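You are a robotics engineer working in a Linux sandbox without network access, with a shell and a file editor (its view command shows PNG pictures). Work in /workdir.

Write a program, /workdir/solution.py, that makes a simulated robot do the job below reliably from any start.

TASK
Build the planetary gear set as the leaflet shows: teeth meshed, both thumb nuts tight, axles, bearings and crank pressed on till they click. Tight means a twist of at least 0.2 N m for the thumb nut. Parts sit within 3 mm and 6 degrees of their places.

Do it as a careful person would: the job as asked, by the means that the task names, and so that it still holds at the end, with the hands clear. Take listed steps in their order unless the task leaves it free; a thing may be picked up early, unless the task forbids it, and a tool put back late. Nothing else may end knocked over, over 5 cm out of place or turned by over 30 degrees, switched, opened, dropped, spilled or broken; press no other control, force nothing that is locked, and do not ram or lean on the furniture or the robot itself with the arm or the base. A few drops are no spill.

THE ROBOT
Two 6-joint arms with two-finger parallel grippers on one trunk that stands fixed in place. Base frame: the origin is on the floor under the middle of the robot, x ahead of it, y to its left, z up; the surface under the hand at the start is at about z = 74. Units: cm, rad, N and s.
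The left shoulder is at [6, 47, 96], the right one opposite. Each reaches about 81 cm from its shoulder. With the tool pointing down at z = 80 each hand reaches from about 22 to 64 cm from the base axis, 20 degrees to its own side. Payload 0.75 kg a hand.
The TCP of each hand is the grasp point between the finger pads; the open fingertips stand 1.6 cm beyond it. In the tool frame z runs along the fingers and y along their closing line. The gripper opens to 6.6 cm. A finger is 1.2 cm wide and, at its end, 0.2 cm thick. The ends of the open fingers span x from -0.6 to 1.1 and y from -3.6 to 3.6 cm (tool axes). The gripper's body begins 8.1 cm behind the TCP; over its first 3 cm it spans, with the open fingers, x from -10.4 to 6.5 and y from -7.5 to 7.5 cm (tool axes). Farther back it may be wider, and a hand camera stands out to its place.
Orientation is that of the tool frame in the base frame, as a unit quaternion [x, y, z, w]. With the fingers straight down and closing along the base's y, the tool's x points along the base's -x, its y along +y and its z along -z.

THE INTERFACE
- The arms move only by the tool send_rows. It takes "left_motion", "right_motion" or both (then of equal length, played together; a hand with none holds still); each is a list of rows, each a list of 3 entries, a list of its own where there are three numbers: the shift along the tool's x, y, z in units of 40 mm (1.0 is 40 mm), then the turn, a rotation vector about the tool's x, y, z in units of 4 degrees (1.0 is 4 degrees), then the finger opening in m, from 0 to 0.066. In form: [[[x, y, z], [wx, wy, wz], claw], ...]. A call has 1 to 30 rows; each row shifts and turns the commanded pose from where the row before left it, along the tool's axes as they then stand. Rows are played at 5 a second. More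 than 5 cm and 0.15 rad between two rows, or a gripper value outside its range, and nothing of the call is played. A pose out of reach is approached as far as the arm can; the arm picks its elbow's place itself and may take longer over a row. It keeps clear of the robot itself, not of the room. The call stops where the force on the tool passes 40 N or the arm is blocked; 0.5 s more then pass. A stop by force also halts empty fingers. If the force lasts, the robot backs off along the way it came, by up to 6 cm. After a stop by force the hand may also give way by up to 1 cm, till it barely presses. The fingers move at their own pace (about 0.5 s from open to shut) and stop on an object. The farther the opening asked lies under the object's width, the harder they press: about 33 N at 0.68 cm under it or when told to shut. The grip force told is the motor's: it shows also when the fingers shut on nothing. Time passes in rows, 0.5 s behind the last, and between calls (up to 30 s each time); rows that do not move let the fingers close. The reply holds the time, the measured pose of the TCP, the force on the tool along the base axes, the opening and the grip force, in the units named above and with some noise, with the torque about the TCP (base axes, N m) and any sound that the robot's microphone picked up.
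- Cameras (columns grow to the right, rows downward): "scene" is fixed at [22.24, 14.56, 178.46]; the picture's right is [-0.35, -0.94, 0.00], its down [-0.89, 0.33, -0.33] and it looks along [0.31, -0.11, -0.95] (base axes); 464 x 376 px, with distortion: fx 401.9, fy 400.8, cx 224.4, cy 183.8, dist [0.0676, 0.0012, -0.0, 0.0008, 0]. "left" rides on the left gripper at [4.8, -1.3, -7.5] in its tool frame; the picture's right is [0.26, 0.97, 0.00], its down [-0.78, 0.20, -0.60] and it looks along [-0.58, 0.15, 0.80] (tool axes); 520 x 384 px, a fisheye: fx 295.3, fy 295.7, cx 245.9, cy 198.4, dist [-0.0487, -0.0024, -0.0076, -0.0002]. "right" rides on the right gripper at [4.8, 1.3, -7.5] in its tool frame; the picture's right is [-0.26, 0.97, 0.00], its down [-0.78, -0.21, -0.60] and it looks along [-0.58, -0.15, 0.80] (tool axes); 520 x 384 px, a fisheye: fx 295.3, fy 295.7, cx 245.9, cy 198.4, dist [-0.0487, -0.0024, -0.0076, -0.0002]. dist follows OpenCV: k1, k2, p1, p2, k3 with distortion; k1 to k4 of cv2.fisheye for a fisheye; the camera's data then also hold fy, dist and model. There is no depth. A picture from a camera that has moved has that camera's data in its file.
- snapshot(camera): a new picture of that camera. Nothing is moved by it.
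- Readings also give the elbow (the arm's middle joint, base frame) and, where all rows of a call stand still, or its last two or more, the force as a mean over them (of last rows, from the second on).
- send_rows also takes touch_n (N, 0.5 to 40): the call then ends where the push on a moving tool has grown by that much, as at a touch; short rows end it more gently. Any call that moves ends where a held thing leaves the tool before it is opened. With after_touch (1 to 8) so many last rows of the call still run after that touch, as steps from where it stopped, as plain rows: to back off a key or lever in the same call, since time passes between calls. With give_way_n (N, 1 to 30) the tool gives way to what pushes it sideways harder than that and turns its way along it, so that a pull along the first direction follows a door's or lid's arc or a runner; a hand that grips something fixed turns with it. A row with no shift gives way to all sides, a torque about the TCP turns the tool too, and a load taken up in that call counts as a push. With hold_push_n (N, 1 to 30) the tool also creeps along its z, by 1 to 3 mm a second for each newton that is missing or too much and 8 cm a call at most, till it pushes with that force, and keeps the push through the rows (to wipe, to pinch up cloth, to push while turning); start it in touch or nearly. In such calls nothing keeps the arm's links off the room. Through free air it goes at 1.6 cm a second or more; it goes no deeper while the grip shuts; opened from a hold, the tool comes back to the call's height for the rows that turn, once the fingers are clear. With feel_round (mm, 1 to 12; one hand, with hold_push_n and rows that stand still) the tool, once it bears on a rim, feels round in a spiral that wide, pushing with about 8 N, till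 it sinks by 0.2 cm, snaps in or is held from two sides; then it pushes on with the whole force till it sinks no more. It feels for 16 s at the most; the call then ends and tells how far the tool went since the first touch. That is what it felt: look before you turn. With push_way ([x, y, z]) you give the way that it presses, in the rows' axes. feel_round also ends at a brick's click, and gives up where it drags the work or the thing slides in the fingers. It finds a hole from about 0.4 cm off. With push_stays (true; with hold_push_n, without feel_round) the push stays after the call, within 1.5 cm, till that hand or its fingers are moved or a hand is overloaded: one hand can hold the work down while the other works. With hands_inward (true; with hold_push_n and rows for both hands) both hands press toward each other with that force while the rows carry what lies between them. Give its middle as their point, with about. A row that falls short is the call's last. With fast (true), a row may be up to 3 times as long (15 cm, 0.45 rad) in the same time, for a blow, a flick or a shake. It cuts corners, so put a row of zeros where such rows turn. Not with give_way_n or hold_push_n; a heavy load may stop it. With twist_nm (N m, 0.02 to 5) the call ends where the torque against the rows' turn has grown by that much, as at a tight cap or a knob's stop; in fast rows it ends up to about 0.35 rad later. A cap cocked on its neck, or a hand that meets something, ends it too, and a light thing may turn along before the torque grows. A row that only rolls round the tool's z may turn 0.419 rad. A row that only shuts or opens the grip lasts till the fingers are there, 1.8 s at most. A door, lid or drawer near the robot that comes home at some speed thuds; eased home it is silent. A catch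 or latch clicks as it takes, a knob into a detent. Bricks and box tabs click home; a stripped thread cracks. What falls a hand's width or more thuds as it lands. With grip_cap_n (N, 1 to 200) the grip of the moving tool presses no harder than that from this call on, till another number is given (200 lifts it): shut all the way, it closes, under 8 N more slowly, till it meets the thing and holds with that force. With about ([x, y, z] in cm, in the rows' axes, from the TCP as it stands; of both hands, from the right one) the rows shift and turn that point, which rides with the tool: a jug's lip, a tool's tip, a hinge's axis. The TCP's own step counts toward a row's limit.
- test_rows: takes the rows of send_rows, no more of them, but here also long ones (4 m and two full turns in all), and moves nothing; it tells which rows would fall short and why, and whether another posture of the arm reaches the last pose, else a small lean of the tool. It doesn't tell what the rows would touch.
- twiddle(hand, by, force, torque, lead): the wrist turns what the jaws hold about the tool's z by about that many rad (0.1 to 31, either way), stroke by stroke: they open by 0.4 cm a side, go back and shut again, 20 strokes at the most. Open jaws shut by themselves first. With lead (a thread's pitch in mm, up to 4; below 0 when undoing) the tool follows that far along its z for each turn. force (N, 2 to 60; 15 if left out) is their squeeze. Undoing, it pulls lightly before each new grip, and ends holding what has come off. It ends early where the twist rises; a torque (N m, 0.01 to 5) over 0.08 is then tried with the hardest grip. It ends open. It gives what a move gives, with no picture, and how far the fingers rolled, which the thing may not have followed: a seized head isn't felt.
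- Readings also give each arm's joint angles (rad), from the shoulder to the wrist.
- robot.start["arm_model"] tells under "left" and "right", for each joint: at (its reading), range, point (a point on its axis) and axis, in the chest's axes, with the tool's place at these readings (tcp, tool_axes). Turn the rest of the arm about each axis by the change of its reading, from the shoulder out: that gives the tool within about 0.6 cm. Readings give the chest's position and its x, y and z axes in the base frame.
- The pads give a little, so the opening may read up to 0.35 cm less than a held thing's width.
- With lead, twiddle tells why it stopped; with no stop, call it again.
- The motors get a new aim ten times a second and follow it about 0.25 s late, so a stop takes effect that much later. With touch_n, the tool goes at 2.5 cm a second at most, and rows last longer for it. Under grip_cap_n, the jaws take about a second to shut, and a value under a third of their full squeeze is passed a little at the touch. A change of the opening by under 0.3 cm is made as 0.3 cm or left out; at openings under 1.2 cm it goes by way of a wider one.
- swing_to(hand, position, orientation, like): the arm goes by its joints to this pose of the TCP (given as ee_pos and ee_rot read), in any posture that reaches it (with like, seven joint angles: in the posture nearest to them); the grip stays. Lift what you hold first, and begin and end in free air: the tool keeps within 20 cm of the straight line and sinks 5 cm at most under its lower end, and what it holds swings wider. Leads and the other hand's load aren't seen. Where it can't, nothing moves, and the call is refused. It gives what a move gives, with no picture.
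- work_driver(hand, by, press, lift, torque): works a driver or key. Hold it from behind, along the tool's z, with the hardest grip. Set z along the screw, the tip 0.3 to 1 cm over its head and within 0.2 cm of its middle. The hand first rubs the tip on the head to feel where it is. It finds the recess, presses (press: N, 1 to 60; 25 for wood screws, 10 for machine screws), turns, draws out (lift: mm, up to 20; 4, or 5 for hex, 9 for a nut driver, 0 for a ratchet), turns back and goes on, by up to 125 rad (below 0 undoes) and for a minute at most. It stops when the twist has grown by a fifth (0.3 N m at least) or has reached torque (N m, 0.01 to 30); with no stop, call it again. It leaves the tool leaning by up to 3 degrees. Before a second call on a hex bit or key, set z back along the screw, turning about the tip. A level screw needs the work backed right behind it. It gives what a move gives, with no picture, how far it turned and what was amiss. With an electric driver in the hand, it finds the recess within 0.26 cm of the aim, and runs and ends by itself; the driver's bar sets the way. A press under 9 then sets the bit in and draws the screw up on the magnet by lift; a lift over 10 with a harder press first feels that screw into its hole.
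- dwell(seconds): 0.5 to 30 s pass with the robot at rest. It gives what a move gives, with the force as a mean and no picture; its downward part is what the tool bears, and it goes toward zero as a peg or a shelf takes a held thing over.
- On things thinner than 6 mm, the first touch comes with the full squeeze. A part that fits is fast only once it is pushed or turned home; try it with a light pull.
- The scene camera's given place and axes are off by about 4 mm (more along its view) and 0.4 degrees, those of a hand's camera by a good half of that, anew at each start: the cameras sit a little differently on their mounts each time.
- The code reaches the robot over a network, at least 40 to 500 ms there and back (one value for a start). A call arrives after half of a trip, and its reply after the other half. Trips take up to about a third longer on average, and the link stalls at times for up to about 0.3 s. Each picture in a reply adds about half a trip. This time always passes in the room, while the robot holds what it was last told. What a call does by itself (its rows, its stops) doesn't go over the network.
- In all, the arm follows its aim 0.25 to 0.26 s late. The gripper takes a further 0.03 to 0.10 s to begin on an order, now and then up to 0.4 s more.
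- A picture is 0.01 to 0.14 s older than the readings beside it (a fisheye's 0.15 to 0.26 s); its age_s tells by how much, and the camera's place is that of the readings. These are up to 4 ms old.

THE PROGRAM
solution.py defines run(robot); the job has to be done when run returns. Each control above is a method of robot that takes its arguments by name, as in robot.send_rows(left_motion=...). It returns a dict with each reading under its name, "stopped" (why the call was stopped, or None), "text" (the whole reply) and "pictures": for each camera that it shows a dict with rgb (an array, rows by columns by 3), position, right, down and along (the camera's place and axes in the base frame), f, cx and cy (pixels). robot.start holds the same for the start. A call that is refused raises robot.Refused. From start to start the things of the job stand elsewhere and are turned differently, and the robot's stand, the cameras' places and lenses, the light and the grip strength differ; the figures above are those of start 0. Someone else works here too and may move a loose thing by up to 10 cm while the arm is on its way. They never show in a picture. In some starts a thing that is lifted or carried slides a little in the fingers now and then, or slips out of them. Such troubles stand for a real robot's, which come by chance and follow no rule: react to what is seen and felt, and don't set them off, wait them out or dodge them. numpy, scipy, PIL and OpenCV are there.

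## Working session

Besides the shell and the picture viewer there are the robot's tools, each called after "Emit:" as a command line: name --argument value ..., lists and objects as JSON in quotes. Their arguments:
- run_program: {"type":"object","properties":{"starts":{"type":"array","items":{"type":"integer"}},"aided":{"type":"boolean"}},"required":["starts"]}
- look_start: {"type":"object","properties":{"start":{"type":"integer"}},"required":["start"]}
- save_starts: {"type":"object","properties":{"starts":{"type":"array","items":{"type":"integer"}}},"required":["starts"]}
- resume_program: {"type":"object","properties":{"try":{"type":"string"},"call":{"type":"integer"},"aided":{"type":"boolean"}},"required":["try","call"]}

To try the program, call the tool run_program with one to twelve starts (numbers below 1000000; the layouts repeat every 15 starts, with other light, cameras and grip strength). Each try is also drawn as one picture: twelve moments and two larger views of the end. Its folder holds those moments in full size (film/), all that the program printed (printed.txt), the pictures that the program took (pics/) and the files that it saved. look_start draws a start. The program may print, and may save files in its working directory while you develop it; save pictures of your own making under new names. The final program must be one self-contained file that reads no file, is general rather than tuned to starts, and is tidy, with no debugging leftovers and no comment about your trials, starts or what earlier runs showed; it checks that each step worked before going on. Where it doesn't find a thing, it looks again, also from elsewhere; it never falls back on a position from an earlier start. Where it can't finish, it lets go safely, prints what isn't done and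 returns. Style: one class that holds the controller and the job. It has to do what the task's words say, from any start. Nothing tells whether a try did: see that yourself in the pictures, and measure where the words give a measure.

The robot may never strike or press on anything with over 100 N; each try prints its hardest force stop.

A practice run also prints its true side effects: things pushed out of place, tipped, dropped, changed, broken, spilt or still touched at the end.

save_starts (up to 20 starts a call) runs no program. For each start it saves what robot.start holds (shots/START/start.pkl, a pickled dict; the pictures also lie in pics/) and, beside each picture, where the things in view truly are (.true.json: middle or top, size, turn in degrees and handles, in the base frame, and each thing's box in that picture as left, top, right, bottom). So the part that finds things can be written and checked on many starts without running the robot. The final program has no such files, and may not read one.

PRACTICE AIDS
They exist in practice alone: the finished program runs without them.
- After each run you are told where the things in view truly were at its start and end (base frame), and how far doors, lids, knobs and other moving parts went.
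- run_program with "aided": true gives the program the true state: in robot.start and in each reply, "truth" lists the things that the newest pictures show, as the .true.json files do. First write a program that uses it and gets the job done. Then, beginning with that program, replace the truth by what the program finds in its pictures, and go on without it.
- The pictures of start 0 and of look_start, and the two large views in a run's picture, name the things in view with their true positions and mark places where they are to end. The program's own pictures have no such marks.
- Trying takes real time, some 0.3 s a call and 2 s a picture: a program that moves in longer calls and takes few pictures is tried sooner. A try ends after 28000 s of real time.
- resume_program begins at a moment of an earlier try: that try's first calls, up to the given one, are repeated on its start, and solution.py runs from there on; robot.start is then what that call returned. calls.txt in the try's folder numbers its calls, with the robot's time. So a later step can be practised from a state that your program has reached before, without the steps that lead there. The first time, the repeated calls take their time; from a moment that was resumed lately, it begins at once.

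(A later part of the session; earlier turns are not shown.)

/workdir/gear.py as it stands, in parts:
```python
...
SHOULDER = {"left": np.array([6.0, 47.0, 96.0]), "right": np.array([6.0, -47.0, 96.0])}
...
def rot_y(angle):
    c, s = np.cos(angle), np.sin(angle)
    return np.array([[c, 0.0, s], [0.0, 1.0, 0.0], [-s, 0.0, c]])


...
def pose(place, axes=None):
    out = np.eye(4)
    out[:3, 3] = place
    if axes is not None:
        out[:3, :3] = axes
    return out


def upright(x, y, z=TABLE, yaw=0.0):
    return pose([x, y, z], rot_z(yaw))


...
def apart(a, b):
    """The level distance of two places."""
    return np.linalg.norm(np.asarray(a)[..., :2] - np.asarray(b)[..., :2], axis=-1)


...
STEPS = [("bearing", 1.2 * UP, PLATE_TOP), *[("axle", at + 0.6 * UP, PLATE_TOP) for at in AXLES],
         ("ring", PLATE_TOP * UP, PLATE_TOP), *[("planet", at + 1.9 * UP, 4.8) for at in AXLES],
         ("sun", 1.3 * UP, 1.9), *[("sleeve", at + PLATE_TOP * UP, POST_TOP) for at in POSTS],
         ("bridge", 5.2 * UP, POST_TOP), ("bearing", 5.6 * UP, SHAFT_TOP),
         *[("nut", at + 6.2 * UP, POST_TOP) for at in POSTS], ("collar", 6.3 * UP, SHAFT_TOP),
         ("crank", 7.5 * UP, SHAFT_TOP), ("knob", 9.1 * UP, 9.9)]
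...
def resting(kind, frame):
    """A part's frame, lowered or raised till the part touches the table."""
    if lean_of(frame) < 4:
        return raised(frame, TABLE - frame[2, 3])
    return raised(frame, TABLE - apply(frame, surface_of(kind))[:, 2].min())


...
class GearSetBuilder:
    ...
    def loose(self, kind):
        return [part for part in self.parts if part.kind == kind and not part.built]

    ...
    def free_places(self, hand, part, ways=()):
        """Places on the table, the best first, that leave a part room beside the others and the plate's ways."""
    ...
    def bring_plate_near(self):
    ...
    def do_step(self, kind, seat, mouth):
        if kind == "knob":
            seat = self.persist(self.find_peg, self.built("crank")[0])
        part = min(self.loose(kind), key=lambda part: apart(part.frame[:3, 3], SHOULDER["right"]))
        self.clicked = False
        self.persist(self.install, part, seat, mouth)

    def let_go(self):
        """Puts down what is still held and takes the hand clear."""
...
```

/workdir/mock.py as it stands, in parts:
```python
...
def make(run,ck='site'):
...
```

```bash
cd /workdir; cat src/g_job.py src/h_top.py
```

```text
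    # ------------------------------------------------------------ mounting

    def built(self, kind):
        return [part for part in self.parts if part.kind == kind and part.built]

    def fitting_yaws(self, kind, seat):
        """The turns on the plate at which a part fits; a gear's teeth must face the gaps of those that are there."""
        if kind not in ("planet", "sun"):
            return np.array(yaws_of(kind))
        phases = []
        for other in self.built("ring" if kind == "planet" else "planet"):
            frame = self.on_plate(other.frame)
            toward = np.angle((seat[:2] - frame[:2, 3]) @ [1, 1j])
            phases.append(toward + 3 * (yaw_of(frame) + np.pi / 36 - toward) if kind == "planet"
                          else 2 * toward - yaw_of(frame) - np.pi / 12)
        self.trace("phases", np.degrees(wrap(np.array(phases), np.pi / 6)))
        return (np.angle(np.exp(12j * np.array(phases)).sum()) + 2 * np.pi * np.arange(12)) / 12

    def lying_place(self, hand, part, goal):
        """A free place on which to lay a toppled part so that it can be turned up from there, the hold, and its merit."""
        lean = np.radians(lean_of(part.frame) if 80 < lean_of(part.frame) < 130 else 90)
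        places = [resting(part.kind, place @ upright(0, 0, 0, azimuth) @ pose(np.zeros(3), rot_y(lean)))
                  for place in self.free_places(hand, part)[:9:8] for azimuth in np.radians(np.arange(0, 360, 30))]
        return max(((place, *self.two_holds((hand, hand), part, place, goal)) for place in places),
                   key=lambda option: option[2])

    def turn_up(self, part):
        """Takes a toppled part a step nearer to standing on the table."""
        hand = min(SHOULDER, key=lambda hand: apart(part.frame[:3, 3], SHOULDER[hand]) - 4 * MIRROR[hand])
        goals = self.free_places(hand, part)[:25:8]
        goal, held, merit = max(((goal, *self.best_hold(hand, part, goal)) for goal in goals), key=lambda option: option[2])
        self.trace("turn up", part.kind, merit)
        if merit < 0.5:
            goal, held, merit = self.lying_place(hand, part, goal)
        self.take(hand, part, held)
        self.set_down(hand, part, goal)

    def fetch(self, part, goal):
        """Gets a part into the right hand; the left hand first passes over one that lies beyond it."""
        for _ in range(6):
            if self.carried:
                return
            if lean_of(part.frame) > TOPPLED:
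                self.turn_up(part)
                continue
            held, merit = self.best_hold("right", part, goal)
            self.trace("fetch", part.kind, merit)
            if merit > 3 or (held is not None and apart(part.frame[:3, 3], SHOULDER["right"]) < apart(part.frame[:3, 3], SHOULDER["left"])):
                self.take("right", part, held)
                continue
            place, held, merit = self.passing_place(part, goal)
            self.trace("pass", part.kind, merit)
            if place is not None:
                self.take("left", part, held)
                self.set_down("left", part, place)
            elif part.kind == "bridge":
                self.draw_nearer("left", part)
        if not self.carried:
            raise RuntimeError(f"the {part.kind} is out of reach")

    def hover(self, part, seat, height):
        """Holds a part at a height over its seat and measures it there with the plate."""
        hand, doubt = "right", PLATE_DOUBT
        self.level_plate()
        tool = self.planned_pose(hand, part, part.held, self.plate.frame @ pose(seat), LEAVING, self.fitting_yaws(part.kind, seat))
        tool = raised(tool, height - seat[2])
        beside = [shifted(tool, (5 * tool[:3, 0] + aside * tool[:3, 1]) * [1, 1, 0]) for aside in (6, -6)]
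        for stand in [self.within_reach(hand, stand) for stand in beside] if part.kind == "bridge" else [tool]:
            self.travel(hand, stand)
            view = self.look(hand)
            part.frame = view["tool"] @ part.held
            doubt = self.measure_plate(view, doubt) + PLATE_DOUBT / 100
        self.spot_held(view, part)
        part.held = inverse(view["tool"]) @ part.frame
        for other in self.built({"planet": "ring", "sun": "planet"}.get(part.kind)):
            self.spot(view, other, 0.2 if other.kind == "ring" else 0.1, 4, rise=0.02)

    def lay_ring(self, part, seat):
        """Lowers the ring between the posts and the axles onto the plate, and slides it to the middle."""
        hand = "right"
        for height in (POST_TOP + 1.2, PLATE_TOP + 1.0):
            self.hover(part, seat, height)
        place, point = apply(self.plate.frame, seat), part.held[:3, 3]
        self.come_down(hand, place, point)
        sag = self.sag[hand]
        self.push(hand, 3, point)
        for _ in range(8):
            miss = place - apply(self.tool(hand), point)
            self.trace("lay", 10 * miss, self.reply[hand + "_force"])
            if np.hypot(*miss[:2]) < 0.08 and (miss[2] > -0.06 or self.load(hand) > 3):
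                break
            self.nudge(hand, np.r_[miss[:2], -0.08 * (self.load(hand) < 3)], 0, point, 0.008)
        self.sag[hand] = sag

    def insert(self, part, seat, mouth):
        """Starts a held part into its mouth and runs it down."""
        hand, kind = "right", part.kind
        over = {"sun": 4.0, "bridge": SHAFT_TOP}.get(kind, mouth) + 1.2
        wiggle = 0.01 if kind == "bridge" else 0.03
        for _ in range(3):
            self.hover(part, seat, over)
            held, point, yaw = part.held, part.held[:3, 3], yaw_of(self.on_plate(part.frame))
            keyed = kind in ("planet", "sun", "bridge")
            line = self.plate.frame @ upright(*seat[:2], 0, yaw + keyed * min(wrap(self.fitting_yaws(kind, seat) - yaw), key=abs))
            if keyed or lean_of(self.on_plate(part.frame)) > 2.5:
                self.go(hand, line @ pose((mouth + (1.9 if kind == "bridge" else 0.8)) * UP) @ inverse(held), pace=1)
            if kind == "bridge":
                self.come_down(hand, apply(line, (SHAFT_TOP + 0.2) * UP), point)
            end = {"bearing": seat[2] - np.clip(point[2] - 1.85, 0.1, 0.5), "nut": mouth - 0.8}.get(kind, seat[2])
            shallow = mouth - end < 0.7
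            depth = min(0.2, mouth - end) if shallow else 0.4 if kind in ("sun", "bridge") else 0.3
            entered = self.rub_in(hand, held, line @ pose(mouth * UP), depth, 3 if kind == "bridge" else 4, wiggle)
            self.trace("entered", kind, entered)
            if entered and (shallow or self.slide_down(hand, point, apply(line, end * UP)[2], 1.3 * wiggle) < (0.9 if kind in PRESSED else 0.4)):
                return
            self.push(hand, 0, point)
            self.go(hand, raised(self.tool(hand), apply(line, over * UP)[2] - apply(self.tool(hand), point)[2]),
                    pace=0.6, free=False)
        raise Mishap(f"the {kind} doesn't go onto its seat")

    def screw_down(self, nut, seat):
        """Runs a held nut down its post in strokes of the wrist, pulls it tight and lets it go."""
        hand, point, turned, frictions = "right", nut.held[2, 3] * UP, 0.0, [0.04]
        self.carried = None
        for stroke in range(16):
            start = self.joints(hand)[5]
            stopped = self.roll(hand, 2.4 - start, pace=0.3, twist_nm=0.15)["stopped"]
            turned += self.joints(hand)[5] - start
            self.trace("stroke", turned, self.on_plate(self.tool(hand) @ pose(point))[:3, 3] * 10, self.reply[hand + "_force"], 100 * self.reply[hand + "_ft_torque"][2])
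            nut.fast = bool(stopped) and self.tighten(point, TIGHT + max(np.median(frictions), 0.03))
            if nut.fast:
                break
            frictions.append(self.reply[hand + "_ft_torque"][2])
            if stroke == 0 or stopped:
                self.push(hand, 0, point)
            self.grip(hand, 3.8)
            self.roll(hand, -2.4 - self.joints(hand)[5])
            for _ in range(2):
                miss = apply(self.plate.frame, seat + max(0.7 - 0.02 * turned, 0.2) * UP) - apply(self.tool(hand), point)
                if np.hypot(*miss[:2]) > 0.12 or abs(miss[2]) > 0.25:
                    self.nudge(hand, miss, 0, point)
            if abs(self.grip(hand, 0) - GRIPS["nut"][1]) > 0.5:
                break
        self.release(hand, nut)

    def tighten(self, point, twist):
        """Turns a nut on in small steps, pressing the plate down so that it stays; tells whether it got tight."""
        hand = "right"
        self.push(hand, 10, point)
        for _ in range(12):
            self.roll(hand, 0.05, rest=2)
            self.trace("tight", 100 * self.reply[hand + "_ft_torque"][2], self.reply[hand + "_force"])
            if self.reply[hand + "_ft_torque"][2] > twist:
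                self.push(hand, 0, point)
                return True
        return False

    def press_on(self, part, seat, most):
        """Presses a part that stands in its mouth home with upright fingertips; an axle is pressed on its flange."""
        hand, (opening, height) = "right", PRESSED[part.kind]
        self.level_plate()
        face, over = seat + height * UP, SHAPES[part.kind]["height"] - height + 1.5
        yaws = [0, np.pi] if part.kind == "bearing" and self.built("bridge") else None
        tool = self.planned_pose(hand, part, inverse(hand_pose([0, 0, height + 0.5], 0)), self.plate.frame @ pose(seat),
                                 0, yaws, TABLE + face[2] + over + 0.5)
        self.claw[hand] = 2.0 if part.kind == "axle" else opening
        self.travel(hand, raised(tool, over))
        self.measure_plate(self.look(hand))
        self.go(hand, shifted(tool, apply(self.plate.frame, face + 1.2 * UP) - apply(tool, TIPS)), pace=0.7)
        self.come_down(hand, apply(self.plate.frame, face + 0.4 * UP))
        if part.kind == "axle":
            self.grip(hand, opening)
        self.press_home(hand, most)
        self.trace("pressed", 10 * (self.tips(hand) - apply(self.plate.frame, face)), self.opening(hand))
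        if part.kind == "axle":
            self.grip(hand, 2.0)
        self.go(hand, self.within_reach(hand, raised(self.tool(hand), over + 0.5)), pace=1, free=False)
        part.frame = self.plate.frame @ upright(*seat, yaw_of(self.on_plate(part.frame)))

    def inspect(self, part, seat):
        """Looks at a part on its seat; tells whether it shows there."""
        hand, place = "right", apply(self.plate.frame, seat)
        height = max(place[2] + SHAPES[part.kind]["height"] + 2.5, 85)
        self.go(hand, self.within_reach(hand, raised(self.tool(hand), max(height - self.tips(hand)[2], 0.1))))
        self.claw[hand] = OPEN
        for turned in (0, 0.6, -0.6):
            self.travel(hand, self.outlook(hand, place, height, turned), height)
            view = self.look(hand)
            part.frame = self.plate.frame @ upright(*seat, yaw_of(self.on_plate(part.frame)))
            self.measure_plate(view)
            part.frame = self.plate.frame @ upright(*seat, yaw_of(self.on_plate(part.frame)))
            if self.spot(view, part, 0.3 if part.kind == "ring" else 0.04, 6, rise=0.05 if part.kind == "ring" else 0.4):
                self.trace("OFF", part.kind, 10 * (self.on_plate(part.frame)[:3, 3] - seat))
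                return True
        return False

    def find_peg(self, crank):
        """Gives the foot of the crank's peg on the plate, as seen from its own side."""
        hand, top = "right", apply(crank.frame, PEG[2] * UP)
        azimuth = facing = bearing(hand, top)
        for attempt in range(4):
            self.travel(hand, hand_pose(top + 2 * UP - 5 * heading(azimuth), azimuth))
            view = self.look(hand)
            self.measure_plate(view)
            angle, score = peg_turn(view, crank.frame)
            self.trace("peg", np.degrees(wrap(angle)), score)
            crank.frame = crank.frame @ upright(0, 0, 0, angle)
            if attempt and abs(wrap(angle)) < 0.15:
                return apply(self.on_plate(crank.frame), PEG)
            azimuth = facing + np.clip(wrap(yaw_of(crank.frame) + np.pi - facing), -1.7, 1.7) + 0.2 * attempt
        raise RuntimeError("the crank's peg isn't to be seen")

    def sits(self, part, seat, above):
        """Whether a part that isn't held stands over its seat, no more than so much above it."""
        frame = self.on_plate(part.frame)
        return (part is not self.carried and lean_of(frame) < 10 and frame[2, 3] < seat[2] + above
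                and apart(frame[:3, 3], seat) < (0.22 if part.kind == "ring" else 0.4))

    def put_on(self, part, seat, mouth):
        """Fetches a part and puts it onto its seat, as far as that goes with it in the fingers."""
        hand, kind = "right", part.kind
        lowest = seat + (kind == "bearing") * 0.6 * UP
        self.fetch(part, self.plate.frame @ pose(lowest))
        self.clicked = False
        if kind == "ring":
            self.lay_ring(part, seat)
        else:
            self.insert(part, lowest, mouth)
        if kind == "nut":
            return self.screw_down(part, seat)
        if kind in PRESSED and kind != "bearing":
            self.press_home(hand, 17, part.held[:3, 3])
        elif kind in ("sun", "collar"):
            self.push(hand, 5, part.held[:3, 3])
            self.push(hand, 0, part.held[:3, 3])
        self.release(hand, part)
        part.frame = self.plate.frame @ upright(*seat, yaw_of(self.on_plate(part.frame)))

    def install(self, part, seat, mouth):
        """Brings a part onto its seat from wherever it is, makes it fast there, and checks it."""
        kind, before = part.kind, self.reply
        if not self.sits(part, seat, PLAY.get(kind, 0.45)):
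            self.put_on(part, seat, mouth)
        elif kind == "nut" and not part.fast:
            self.grasp("right", part, holds_of(kind, 0.0, False)[0])
            self.screw_down(part, seat)
        for most in (33, 40):
            if kind in PRESSED and not self.clicked:
                self.press_on(part, seat, most)
        if kind in PRESSED and not self.clicked:
            part.lost = True
            raise Mishap(f"the {kind} hasn't clicked")
        touched = self.reply is not before
        if kind != "axle" and touched:
            self.insist(self.inspect(part, seat), part)
        if not self.sits(part, seat, PLAY[kind] if kind in PRESSED else 0.45) or (kind == "nut" and not part.fast):
            part.lost = True
            raise Mishap(f"the {kind} isn't home")
        at = np.r_[self.on_plate(part.frame)[:2, 3], seat[2]] if kind == "ring" else seat
        part.frame, part.built = self.plate.frame @ upright(*at, yaw_of(self.on_plate(part.frame))), True

    # ------------------------------------------------------------ the job

    def find_plate(self):
        """Looks for the plate where it was, and then all over the table; gives the view that shows it."""
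        hand = "right"
        for place, turned in [(self.plate.frame[:3, 3], turned) for turned in (0, 0.5, -0.5)] + [
                (np.array([x, -y, TABLE]), 0) for x, y in OUTLOOKS]:
            self.travel(hand, self.outlook(hand, place, 91, turned))
            view = self.look(hand)
            if self.trace_plate(view):
                self.spot_plate(view)
                self.level_plate()
                self.plate.lost = False
                return view
        raise RuntimeError("the base plate is nowhere to be seen")

    def sockets(self, kind):
        """The places at which a part's foot may be in or on a seat of the plate or a place of the rack."""
        feet = [apply(self.plate.frame, np.r_[seat[:2], z]) for other, seat, mouth in STEPS if other == kind
                for z in np.arange(seat[2], mouth + 0.1, 0.25)]
        return np.array(feet + [apply(self.loose("rack")[0].frame, at) for at in RACK.get(kind, ())])

    def locate(self, part, views, place, reach):
        """Seeks a part round a place in several views, in any attitude; gives the best frame and its merit."""
        kind, colour = part.kind, SHAPES[part.kind]["colour"]
        known = [other for other in self.others(part) if not other.lost]
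        alike = [(SHAPES["post"], self.plate.frame @ pose(post)) for post in POSTS]
        alike += [(SHAPES["shaft"], other.frame) for other in known if other.kind == "sun"]
        alike += [(SHAPES[other.kind], other.frame) for other in known if other.kind not in ("plate", "rack")
                  and SHAPES[other.kind]["colour"] in (set(VIVID) & {colour} or (None, "white", "dark"))]
        for view in views:
            masked = view["blind"].copy()
            for other in alike:
                paint(view, *other, masked)
            view["masked"] = cv2.dilate(masked, np.ones((7, 7), np.uint8))
        steps = np.arange(-reach, reach, 0.25)
        grid = np.stack(np.meshgrid(steps, steps), axis=-1).reshape(-1, 2) + place[:2]
        grid = grid[(apart(grid, place) < reach) & (grid[:, 0] > self.front) & (grid[:, 0] < BENCH[1, 0])]
        grid, options, fits = np.c_[grid, ground(grid, known)], [], []
        for axes in attitudes(kind):
            lying = resting(kind, pose(-axes[:, 2] * SHAPES[kind]["height"] / 2, axes))
            feet = grid + lying[:3, 3] - TABLE * UP
            options += likely_frames(views, lambda frame: self.form_of(kind, frame), axes,
                                     np.vstack([feet, self.sockets(kind)]) if lean_of(lying) < 4 else feet)
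        for _, frame in sorted(options, key=lambda option: 0.01 * apart(option[1][:3, 3], place) - option[0])[:12]:
            for lean in (0.005, 0.2) if lean_of(frame) < 4 else (0.1,):
                doubt = part_doubt(frame, 0.3, 0.12 + lean, lean, TOOTH_PITCH.get(kind, 0.1 if kind == "bridge" else EXACT))
                share, fit = fit_views(views, self.form_of(kind, frame), frame, doubt)
                fits.append((fit, share - 0.2 * lean - 0.01 * apart(fit[:3, 3], place)))
        self.debug = fits, options
        return max(fits, key=lambda fit: fit[1], default=(None, 0.0))

    def look_round(self, part, place, height):
        """Three views of a place from different sides, with the nearer hand's fingertips as near to a height as may be."""
        hand, views = min(SHOULDER, key=lambda hand: apart(place, SHOULDER[hand]) - 4 * MIRROR[hand]), []
        points = hand_points(hand, OPEN)
        for turned in (0, 0.7, -0.7):
            tools = [self.outlook(hand, place, level, turned) for level in np.arange(height, 92)]
            tool = next((tool for tool in tools if clearance(apply(tool, points), self.others(part)) > 1), tools[-1])
            self.claw[hand] = OPEN
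            self.travel(hand, self.within_reach(hand, tool))
            views.append(self.look(hand))
        return views

    def find(self, part):
        """Looks for a lost part where it was and then all over the table; what seems to be it is checked from near."""
        if self.working:
            self.go(self.working, self.within_reach(self.working, raised(self.tool(self.working), 2)), pace=1)
        form, last = SHAPES[part.kind], part.frame[:3, 3]
        spots = [np.array([x, side * y, TABLE]) for x, y in OUTLOOKS for side in (1, -1)]
        for place in [np.r_[last[:2], TABLE + 1], *sorted(spots, key=lambda spot: apart(spot, last))]:
            frame, merit = self.locate(part, self.look_round(part, place, 89), place, 13)
            self.trace("sought", part.kind, place, merit)
            if merit > 0.3:
                middle = apply(frame, form["height"] / 2 * UP)
                top = apply(frame, surface_of(part.kind))[:, 2].max()
                height = min(top + 3.5 + form["radius"] + 2 * (part.kind == "sun"), 89)
                frame, merit = self.locate(part, self.look_round(part, middle, height), middle, 2.5)
                self.trace("checked", part.kind, merit, *([] if frame is None else [frame[:3, 3], frame[:3, 2] * 10]))
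                if merit > (0.42 if part.kind == "axle" else 0.55):
                    part.frame, part.lost, part.strayed = levelled(frame) if lean_of(frame) < 7 else frame, False, True
                    return
        raise RuntimeError(f"the {part.kind} is nowhere to be seen")

    def put_down(self):
        hand, part = self.working, self.carried
        places = self.free_places(hand, part)[:60:6]
        self.set_down(hand, part, max(places, key=lambda place: min(self.best_pose(hand, part, part.held, place, LEAVING)[1], 3)))

    def persist(self, action, part, *arguments):
        """Does something with a part, and begins anew after each mishap."""
        for _ in range(8):
            try:
                if self.plate.lost:
                    self.find_plate()
                elif self.carried:
                    self.put_down()
                if part.lost:
                    self.find(part)
                return action(part, *arguments)
            except Mishap as mishap:
                print(f"Trying again: {mishap}.")
                self.trace("MISHAP", str(mishap))
        raise RuntimeError(f"the {part.kind} can't be handled")

    def do_step(self, kind, seat, mouth):
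        if kind == "knob":
            seat = self.persist(self.find_peg, self.built("crank")[0])
        part = min(self.loose(kind), key=lambda part: apart(part.frame[:3, 3], SHOULDER["right"]))
        self.clicked = False
        self.persist(self.install, part, seat, mouth)

    def let_go(self):
        """Puts down what is still held and takes the hand clear."""
        hand, part = self.working, self.carried
        try:
            if part:
                self.put_down()
        except (Mishap, RuntimeError, self.robot.Refused) as trouble:
            print(f"The {part.kind} can't be put on the table: {trouble}.")
        try:
            if self.carried:
                self.release(hand, part)
            self.park()
        except (Mishap, RuntimeError, self.robot.Refused) as trouble:
            print(f"The hand can't be taken clear: {trouble}.")

    def build(self):
        """Does the job, or as much of it as can be done."""
        steps = list(STEPS)
        try:
            self.set_up()
            self.bring_plate_near()
            while steps:
                self.do_step(*steps[0])
                steps.pop(0)
        except (Mishap, RuntimeError, self.robot.Refused) as trouble:
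            print(f"Stopping: {trouble}.")
        self.let_go()
        print("Not mounted: " + ", ".join(kind for kind, _, _ in steps) + "." if steps else "The gear set is built.")


def run(robot):
    GearSetBuilder(robot).build()
```

```bash
cd /workdir; cat > mock2.py <<'E'
from mock import *
import mock
run=sys.argv[1]; rng=np.random.default_rng(1)
b=make(run,'setup'); b.bring_plate_near()
for k,step in enumerate(STEPS):
    kind=step[0]; t0=time.time()
    if k in (0,1,5,6,10,11,13,15,17,18,19):
        part=min(b.loose(kind), key=lambda part: apart(part.frame[:3, 3], SHOULDER["right"]))
        place=b.free_places('right',part)[0]
        lean=np.pi if kind in ('ring','planet','bridge','collar','crank','nut') else np.pi/2
        part.frame=resting(kind,place@upright(0,0,0,rng.uniform(0,6.3))@pose(np.zeros(3),rot_y(lean))); part.strayed=True
    n=len(b.log)
    try: b.do_step(*step); res='ok'
    except Exception as e:
        res=traceback.format_exc()[-300:]
        part.frame=b.free_places('right',part)[0]; b.carried=None; part.lost=False
        try: b.do_step(*step)
        except Exception as e: print('again',e); break
    print(k,kind,res,'%.0fs'%(time.time()-t0),[(a[0],)+tuple(round(float(x),1) for x in a[2:3]) for a in b.log[n:] if a[0] in('turn up',)],[a[1] for a in b.log[n:] if a[0]=='MISHAP'],flush=True)
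b.let_go()
E
(OMP_NUM_THREADS=1 python3 mock2.py 040_start1 > v/m1.txt 2>&1 &) ; OMP_NUM_THREADS=1 timeout 500 python3 mock2.py 040_start12 > v/m2.txt 2>&1; sleep 10; cat v/m1.txt v/m2.txt
```

```text
0 bearing ok 1s [('turn up', 2.8)] []
1 axle ok 4s [('turn up', -inf), ('turn up', 4.2)] []
2 axle ok 0s [] []
3 axle ok 0s [] []
4 axle ok 0s [] []
5 ring ok 8s [('turn up', -inf), ('turn up', 4.5)] []
6 planet ok 5s [('turn up', -inf), ('turn up', 4.2)] []
7 planet ok 1s [] []
8 planet ok 1s [] []
9 planet ok 1s [] []
10 sun ok 2s [('turn up', 4.3)] []
11 sleeve ok 4s [('turn up', 0.3), ('turn up', 4.8)] []
12 sleeve ok 0s [] []
13 bridge ok 4s [('turn up', -inf), ('turn up', 3.2)] []
14 bearing ok 0s [] []
15 nut ok 5s [('turn up', -inf), ('turn up', 4.7)] []
16 nut ok 0s [] []
17 collar ok 11s [('turn up', -inf), ('turn up', 1.0)] []
18 crank ok 8s [('turn up', -inf), ('turn up', 4.4)] []
19 knob ok 3s [('turn up', 4.5)] []
0 bearing ok 5s [('turn up', -10.2), ('turn up', 4.3)] []
1 axle ok 3s [('turn up', -inf), ('turn up', 4.0)] []
2 axle ok 0s [] []
3 axle ok 0s [] []
4 axle ok 0s [] []
5 ring ok 8s [('turn up', -inf), ('turn up', 4.0)] []
6 planet ok 6s [('turn up', -inf), ('turn up', 4.3)] []
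7 planet ok 2s [] []
8 planet ok 2s [] []
9 planet ok 2s [] []
10 sun ok 1s [('turn up', 4.1)] []
11 sleeve ok 1s [] []
12 sleeve ok 1s [('turn up', 4.4)] []
13 bridge ok 6s [('turn up', -inf), ('turn up', -17.6), ('turn up', 1.8)] []
14 bearing ok 0s [] []
15 nut ok 8s [('turn up', -inf), ('turn up', 4.4)] []
16 nut ok 0s [] []
17 collar ok 23s [('turn up', -inf), ('turn up', 4.4)] []
18 crank ok 5s [('turn up', -inf), ('turn up', 4.5)] []
19 knob ok 3s [('turn up', 4.2)] []
```

```bash
cd /workdir; sed -n 170,205p src/d_control.py; cat src/b_shapes.py
```

```text
    # ------------------------------------------------------------ looking

    def look(self, camera):
        """A new view; that of a hand knows the tool's pose and leaves out its own fingers."""
        if camera != "scene":
            self.play(camera, [], rest=1)
        picture = self.robot.snapshot(camera=camera)["pictures"][camera]
        if camera == "scene":
            view = make_view(picture, shifted(camera_pose(picture), self.scene_error))
        else:
            reading = camera_pose(picture) @ inverse(self.given_mount[camera])
            tool = self.corrected(camera, reading)
            view = make_view(picture, tool @ self.mount[camera])
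            view.update(reading=reading, tool=tool, rim=view["blind"])
            view["blind"] = view["rim"] | paint_fingers(view, self.mount[camera], self.opening(camera))
        if self.wood.get(camera) is None:
            self.wood[camera] = wood_colour(view)
        if self.wood[camera] is not None:
            view["wood"] = self.wood[camera]
        return view

    def outlook(self, hand, place, height, turned=0.0, tilt=0, back=0.0):
        """The most upright pose within reach, with the fingertips at a height, whose camera faces a place."""
        azimuth = bearing(hand, place) + turned
        tools = [hand_pose(np.r_[place[:2], height] - heading(azimuth) * ((height - place[2]) * np.tan(lean + 0.35) + back),
                           azimuth, lean) for lean in np.radians(np.arange(tilt, 52, 3))]
        return min(tools, key=lambda tool: max(self.strain(hand, tool), 0.8))

    def form_of(self, kind, frame):
        """The shape by which a part is told at a frame; bare steel looks different lying, and over the plate."""
        if kind == "axle" and lean_of(frame) > TOPPLED:
            return SHAPES["lying axle"]
        if kind == "axle" and np.all(np.abs(self.on_plate(frame)[:2, 3]) < PLATE_CORNERS[0]):
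            return SHAPES["set axle"]
        return SHAPES[kind]

# ---------------------------------------------------------------- the parts

def circle(radius, x=0.0, y=0.0, count=36):
    angle = np.arange(count) * 2 * np.pi / count
    return np.c_[x + radius * np.cos(angle), y + radius * np.sin(angle)]


def polygon(corners, spacing):
    corners = np.asarray(corners, float)
    sides = zip(corners, np.roll(corners, -1, axis=0))
    return np.vstack([np.linspace(a, b, max(1, round(np.linalg.norm(b - a) / spacing)), endpoint=False)
                      for a, b in sides])


def rectangle(half_x, half_y, spacing):
    return polygon([[half_x, half_y], [-half_x, half_y], [-half_x, -half_y], [half_x, -half_y]], spacing)


def toothed(count, flank, spacing):
    """A gear's outline with a tooth on the x axis; flank lists (radius, half width) from root to tip."""
    flank = np.asarray(flank, float)
    tooth = np.vstack([flank * [1, -1], flank[::-1]])
    return polygon(np.vstack([tooth @ rot_z(2 * np.pi * k / count)[:2, :2].T for k in range(count)]), spacing)


def shape(colour, solids, marks=()):
    """A part as the cameras see it, standing on z = 0.

    Solids are prisms (outlines, bottom, top) of one colour. Marks are level outlines
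    (points, height, colour) with that colour on their left.
    """
    return {"colour": colour, "solids": solids, "marks": list(marks),
            "radius": max(np.linalg.norm(lines[0], axis=1).max() for lines, _, _ in solids),
            "height": max(top for _, _, top in solids)}


PLATE_TOP = 1.8
POST_TOP = 7.8
SHAFT_TOP = 8.7
# The foot of the crank's peg in the crank's frame.
PEG = np.array([1.8, 0.0, 1.6])
# How far the plate may seem to have moved between two looks (a covariance).
PLATE_DOUBT = np.diag(np.square([0.3, 0.3, 0.15, 0.01, 0.01, 0.02]))
PLATE_CORNERS = np.array([[9.8, 7.2], [-9.8, 7.2], [-9.8, -7.2], [9.8, -7.2]])
# The plate follows a post that is pulled as a trailer of this length does.
TRAIL = 24.0
POSTS = np.array([[8.0, 0.0, 0.0], [-8.0, 0.0, 0.0]])
AXLES = np.array([[3.6, 0.0, 0.0], [-3.6, 0.0, 0.0], [0.0, 3.6, 0.0], [0.0, -3.6, 0.0]])
# The leaflet's steps: each part, where its foot sits on the plate, and the height at which it starts onto that seat.
STEPS = [("bearing", 1.2 * UP, PLATE_TOP), *[("axle", at + 0.6 * UP, PLATE_TOP) for at in AXLES],
         ("ring", PLATE_TOP * UP, PLATE_TOP), *[("planet", at + 1.9 * UP, 4.8) for at in AXLES],
         ("sun", 1.3 * UP, 1.9), *[("sleeve", at + PLATE_TOP * UP, POST_TOP) for at in POSTS],
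         ("bridge", 5.2 * UP, POST_TOP), ("bearing", 5.6 * UP, SHAFT_TOP),
         *[("nut", at + 6.2 * UP, POST_TOP) for at in POSTS], ("collar", 6.3 * UP, SHAFT_TOP),
         ("crank", 7.5 * UP, SHAFT_TOP), ("knob", 9.1 * UP, 9.9)]
# The parts that click home: the opening of the fingertips that press on them, and the height of the face they press.
PRESSED = {"bearing": (1.35, 0.7), "axle": (0.0, 1.32), "crank": (0.0, 1.6), "knob": (0.0, 2.8)}
# How far above its seat a part may stand that only needs to be pressed or screwed home.
PLAY = {"bearing": 0.8, "axle": 0.9, "crank": 0.9, "knob": 0.8, "nut": 1.2}
# The twist (N m), beyond the wrist's own friction, at which a nut is safely tighter than asked.
TIGHT = 0.34
# The parts that are told by their colour, the large ones first; axles and bearings are found by their rack.
KIT = {"plate": 1, "ring": 1, "bridge": 1, "sun": 1, "crank": 1, "planet": 4, "knob": 1, "collar": 1, "nut": 2,
       "sleeve": 2}
# The parts that are put aside when they come nearer than CLEAR to the plate's way.
SMALL = ("crank", "knob", "collar", "nut", "sleeve")
CLEAR = 1.6
# Where the parts stand in their rack, whose x runs along the row of axles.
RACK = {"axle": [[x, 0.0, 0.2] for x in (6.3, 2.1, -2.1, -6.3)], "sun": [[-4.8, -4.6, 0.8]],
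        "bearing": [[1.2, -4.6, 2.2], [6.2, -4.6, 2.2]]}
# How far above its foot each part is taken, and its width there.
GRIPS = {"bearing": (0.4, 2.2), "axle": (1.9, 0.8), "ring": (0.5, 1.3), "planet": (1.7, 1.8), "sun": (2.25, 1.8),
         "sleeve": (1.9, 1.8), "bridge": (0.35, 3.2), "nut": (0.3, 2.75), "collar": (0.45, 1.55),
         "crank": (0.55, 5.25), "knob": (1.7, 1.5), "post": (3.3, 0.8)}
TOOTH_PITCH = {"ring": np.pi / 18, "planet": np.pi / 6, "sun": np.pi / 6, "nut": np.pi / 5}
# The parts that keep some play on the plate, so that they can't tell where it is.
PLAYING = ("ring", "planet", "sun", "nut", "knob")
# The angles (degrees) by which a part's axis may lean where it has come to rest, besides upright.
LEANS = {"axle": (95,), "sleeve": (90,), "knob": (90,), "collar": (90,), "nut": (90, 180), "bearing": (25, 90),
         "planet": (126,), "sun": (32, 106)}
# The room that a part takes up, as rounded blocks: x, y, half length, half width, rounding, top.
BULKS = {"plate": [(0, 0, 9.8, 7.2, 0, PLATE_TOP), (8, 0, 0, 0, 0.4, POST_TOP), (-8, 0, 0, 0, 0.4, POST_TOP)],
         "bridge": [(0, 0, 9.4, 1.6, 0, 1.0)], "rack": [(0, -2.3, 8.5, 4.5, 0, 1.4)],
         "axle": [(0, 0, 0, 0, 0.65, 1.45), (0, 0, 0, 0, 0.4, 4.2)],
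         "planet": [(0, 0, 0, 0, 2.0, 1.1), (0, 0, 0, 0, 0.9, 2.6)],
         "sun": [(0, 0, 0, 0, 2.0, 1.9), (0, 0, 0, 0, 0.9, 2.9), (0, 0, 0, 0, 0.4, 7.4)]}
PINION = toothed(12, [[1.44, .21], [1.8, .14], [2.0, .04]], 0.16)
SEAL = [(circle(0.94), 0.7, "dark"), (circle(0.6, count=20)[::-1], 0.7, "dark")]
SHAPES = {
    "plate": shape("grey", [([rectangle(9.8, 7.2, 0.45)], 0.4, PLATE_TOP)]),
    "post": shape("any", [([circle(0.4, count=16)], PLATE_TOP, POST_TOP - 0.1)]),
    "shaft": shape("any", [([circle(0.4, count=16)], 2.9, 7.3)]),
    "bearing": shape(None, [([circle(1.1)], 0, 0.7)], SEAL),
    "axle": shape(None, [([circle(0.4, count=16)], 0, 4.2), ([circle(0.65, count=24)], 1.2, 1.32)],
                  [(circle(0.65, count=24), 1.32, "steel"), (circle(0.39, count=16), 4.12, "steel")]),
    "set axle": shape(None, [([circle(0.4, count=16)], 0, 4.2), ([circle(0.65, count=24)], 1.2, 1.32)],
                      [(circle(0.65, count=24), 1.32, "any"), (circle(0.37, count=16), 4.16, "any")]),
    "lying axle": shape("white", [([circle(0.37, count=16)], 0.05, 4.15), ([circle(0.62, count=24)], 1.2, 1.32)]),
    "held axle": shape("any", [([circle(0.4, count=24)], 0.05, 1.5), ([circle(0.65, count=32)], 1.2, 1.32)],
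                       [(circle(0.33, count=16), 4.2, "any")]),
    "ring": shape("blue", [([circle(6.6, count=120), toothed(36, [[5.72, .27], [5.2, .03]], 0.3)[::-1]], 0, 1.4)]),
    "planet": shape("yellow", [([PINION], 0, 1.1), ([circle(0.89)], 1.1, 2.6)],
                    [(circle(0.42, count=20), 2.6, "dark")]),
    "sun": shape("red", [([PINION], 1.0, 1.9), ([circle(0.9)], 1.9, 2.9)]),
    "sleeve": shape("white", [([circle(0.9)], 0.08, 3.36)], [(circle(0.44, count=20), 3.36, "dark")]),
    "bridge": shape("orange", [([rectangle(9.4, 1.6, 0.4)], 0, 1.0)],
                    [(circle(0.445, x, 0, 14), 1.0, "dark") for x, _, _ in POSTS]),
    "nut": shape("dark", [([circle(np.tile([1.41, 1.36, 1.32, 1.32, 1.36], 10), count=50)], 0.5, 1.4)],
                 [(circle(0.63, count=20)[::-1], 1.35, "dark")]),
    "collar": shape("green", [([circle(0.78)], 0, 1.05)], [(circle(0.42, count=20), 1.05, "dark")]),
    "crank": shape("green", [([circle(2.61, count=60)], 0.3, 1.6)]),
    "knob": shape("purple", [([circle(0.7)], 0.05, 1.3), ([circle(0.77)], 1.3, 2.55), ([circle(0.6)], 2.55, 2.8)]),
}


def new_part(kind, frame):
    return SimpleNamespace(kind=kind, frame=frame, held=None, built=False, lost=False, strayed=False, fast=False)


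def blocks_of(part):
    rows = BULKS.get(part.kind) or [(0, 0, 0, 0, SHAPES[part.kind]["radius"], SHAPES[part.kind]["height"])]
    return [(inverse(part.frame @ upright(x, y, top)), [half_x, half_y], rounding)
            for x, y, half_x, half_y, rounding, top in rows]


def clearance(points, parts):
    """How far points stay from the table and from parts; a gap above them counts fourfold."""
    least = 4 * (points[:, 2].min() - TABLE)
    for part in parts:
        for to_top, half, rounding in blocks_of(part):
            local = apply(to_top, points)
            beside = np.linalg.norm(np.maximum(np.abs(local[:, :2]) - half, 0), axis=1) - rounding
            least = min(least, np.maximum(beside, 4 * local[:, 2]).min())
    return least


def room(kind, frame, parts):
    """How far a part's outline at a frame stays from those of other parts."""
    line = SHAPES[kind]["solids"][0][0][0]
    points = apply(frame, np.c_[np.vstack([line, 0.5 * line, [[0, 0]]]), np.zeros(2 * len(line) + 1)])
    return min([99.0] + [np.linalg.norm(np.maximum(np.abs(apply(to_top, points)[:, :2]) - half, 0), axis=1).min()
                         - rounding for part in parts for to_top, half, rounding in blocks_of(part)[:1]])


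def outline_on_table(part):
    """Points round the room that a part takes up, and how far it reaches beyond them."""
    to_top, half, rounding = blocks_of(part)[0]
    line = rectangle(*half, 2.0) if any(half) else np.zeros((1, 2))
    return apply(inverse(to_top), np.c_[line, np.zeros(len(line))])[:, :2], rounding


def plate_points(states, points):
    """Where points of the plate are at each of its states (x, y, yaw), all as complex numbers."""
    return (states[..., :1] + 1j * states[..., 1:2]) + np.exp(1j * states[..., 2:]) * (points[:, 0] + 1j * points[:, 1])


def plate_gap(states, part):
    """How far the plate stays from a part, over the states along the second last axis."""
    points, rounding = outline_on_table(part)
    local = (points @ [1, 1j] - (states[..., :1] + 1j * states[..., 1:2])) * np.exp(-1j * states[..., 2:])
    beyond = np.abs([local.real, local.imag]).T - PLATE_CORNERS[0]
    return (np.linalg.norm(np.maximum(beyond, 0), axis=-1) + np.minimum(beyond.max(axis=-1), 0)).T.min(axis=(-1, -2)) - rounding


def pulled(states, side, goal):
    """The plate's states on its way while the post on one side (1 or -1) is pulled straight to a goal."""
    arm = side * POSTS[0, 0]
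    yaw = states[:, 2]
    post = states[:, 0] + 1j * states[:, 1] + arm * np.exp(1j * yaw)
    step, way = (goal - post) / 6, []
    for _ in range(6):
        post, yaw = post + step, yaw + side * (step * np.exp(-1j * yaw)).imag / TRAIL
        middle = post - arm * np.exp(1j * yaw)
        way.append(np.c_[middle.real, middle.imag, yaw])
    return np.stack(way, axis=1)


def holds_of(kind, tilt, off_middle):
    """The ways to hold a part with the fingers at a tilt to its axis, as its pose in the tool frame."""
    spots, height = [(0, 0)], GRIPS[kind][0] + 0.3 * abs(np.sin(tilt))
    if kind == "ring":
        spots = [(0, 5.9), (0, -5.9)]
    elif kind == "post":
        spots = [(1.6 * np.sin(tilt), 0)]
    elif kind == "bridge" and off_middle:
        spots = [(x, 0) for x in (0, 3, -3)]
    elif abs(tilt) > np.radians(41):
        spots = [(min(0.2 * GRIPS[kind][1], 0.4) * np.sin(tilt), 0)]
    elif kind == "nut":
        spots = [(-TIPS[0], 0)]
    return [inverse(hand_pose([x, y, height], 0, tilt)) for x, y in spots]


def nearest_turn(part, frame, standing):
    """A part's frame, turned about its own axis as near to another frame as leaves it the same to the fingers."""
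    own = levelled(part.frame) if standing else part.frame
    yaw = yaw_of(inverse(own) @ frame)
    return own @ upright(0, 0, 0, yaw - wrap(yaw, np.pi) if part.kind == "bridge" else yaw)


def surface_of(kind):
    """The corners of a part's solids."""
    return np.vstack([np.c_[lines[0], np.full(len(lines[0]), z)]
                      for lines, *ends in SHAPES[kind]["solids"] for z in ends])


def attitudes(kind):
    """The axes with which a part may come to rest."""
    if kind == "bridge":
        return [rot_z(yaw) for yaw in np.radians(np.arange(0, 180, 4))]
    phases = [rot_z(TOOTH_PITCH[kind] * k / 3) for k in range(3)] if kind in TOOTH_PITCH else [np.eye(3)]
    return phases + [rot_z(yaw) @ rot_y(np.radians(lean)) for lean in LEANS.get(kind, ())
                     for yaw in np.radians(np.arange(0, 360 if lean < 180 else 36, 12))]


def ground(places, parts):
    """The height of what a thing would lie on at each of the places."""
    heights = np.full(len(places), TABLE)
    for part in parts:
        for to_top, half, rounding in blocks_of(part):
            local = apply(to_top, np.c_[places, np.zeros(len(places))])
            inside = np.linalg.norm(np.maximum(np.abs(local[:, :2]) - half, 0), axis=1) <= rounding
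            if max(*half, rounding) > 1.5:
                heights[inside] = np.maximum(heights[inside], inverse(to_top)[2, 3])
    return heights


def resting(kind, frame):
    """A part's frame, lowered or raised till the part touches the table."""
    if lean_of(frame) < 4:
        return raised(frame, TABLE - frame[2, 3])
    return raised(frame, TABLE - apply(frame, surface_of(kind))[:, 2].min())


def yaws_of(kind):
    """The turns about its axis that leave a part the same to the fingers."""
    return [0, np.pi] if kind == "bridge" else np.radians(np.arange(0, 360, 10))


def finger_sections(opening, side):
    """The corners of one finger's cross-sections from its end to its root, in the tool frame."""
    sections = [(0.0, -0.2, 0.82, 0.1), (2.5, -1.1, 1.3, 1.35), (5.0, -2.1, 2.0, 2.55), (5.8, -2.4, 2.85, 2.85),
                (6.6, -2.7, 3.1, 3.0), (7.5, -2.6, 2.6, 3.0), (9.3, -2.1, 2.1, 3.0)]
    return np.array([[[x, side * (opening / 2 + y), 1.6 - depth]
                      for x, y in ((back, .1 * depth), (front, .1 * depth), (front, outer), (back, outer))]
                     for depth, back, front, outer in sections])


def hand_points(hand, opening):
    """Points all over the fingers, the gripper's body and its camera, in the tool frame."""
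    points = []
    for side in (1, -1):
        sections = finger_sections(opening, side)
        rings = np.concatenate([np.linspace(sections, np.roll(sections, 1, axis=1), 4, endpoint=False)[k]
                                for k in range(4)], axis=1)
        points.append(np.linspace(rings[:-1], rings[1:], 3, endpoint=False).reshape(-1, 3))
    points.append([[x, y, -7.8] for x in (-2.5, 0, 2.5) for y in np.arange(-7.5, 7.6, 1.5)])
    points.append([[x, 1.3 * MIRROR[hand] + y, z] for x, z in ((4, -8), (5, -7.4), (6.4, -8.6)) for y in (-1, 0, 1)])
    points.append([[x, y, -10.5] for x in (-5, -8, -10.5) for y in (-2.5, 0, 2.5)])
    return np.vstack(points)


def finger_outline(hand):
    """Points and tangents on the edges of the open fingers' ends, in the tool frame."""
    points, tangents = [], []
    for side in (1, -1):
        near = side == MIRROR[hand]
        back, front = np.array([-0.2, -0.008, 1.616]), np.array([0.82, -0.008, 1.616])
        edges = [([1.18, 1.09, -0.384], front + [0, 0.136 * near, 0], 12), (front, back, 7),
                 (back, [-1.275, 0.294, -1.384], 14)]
        for start, end, count in edges:
            line = (np.linspace(start, end, count + 4)[2:-2] + [0, OPEN / 2, 0]) * [1, side, 1]
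            points.append(line)
            tangents.append(np.tile(side * (line[1] - line[0]), (count, 1)))
    return np.vstack(points), np.vstack(tangents)
```

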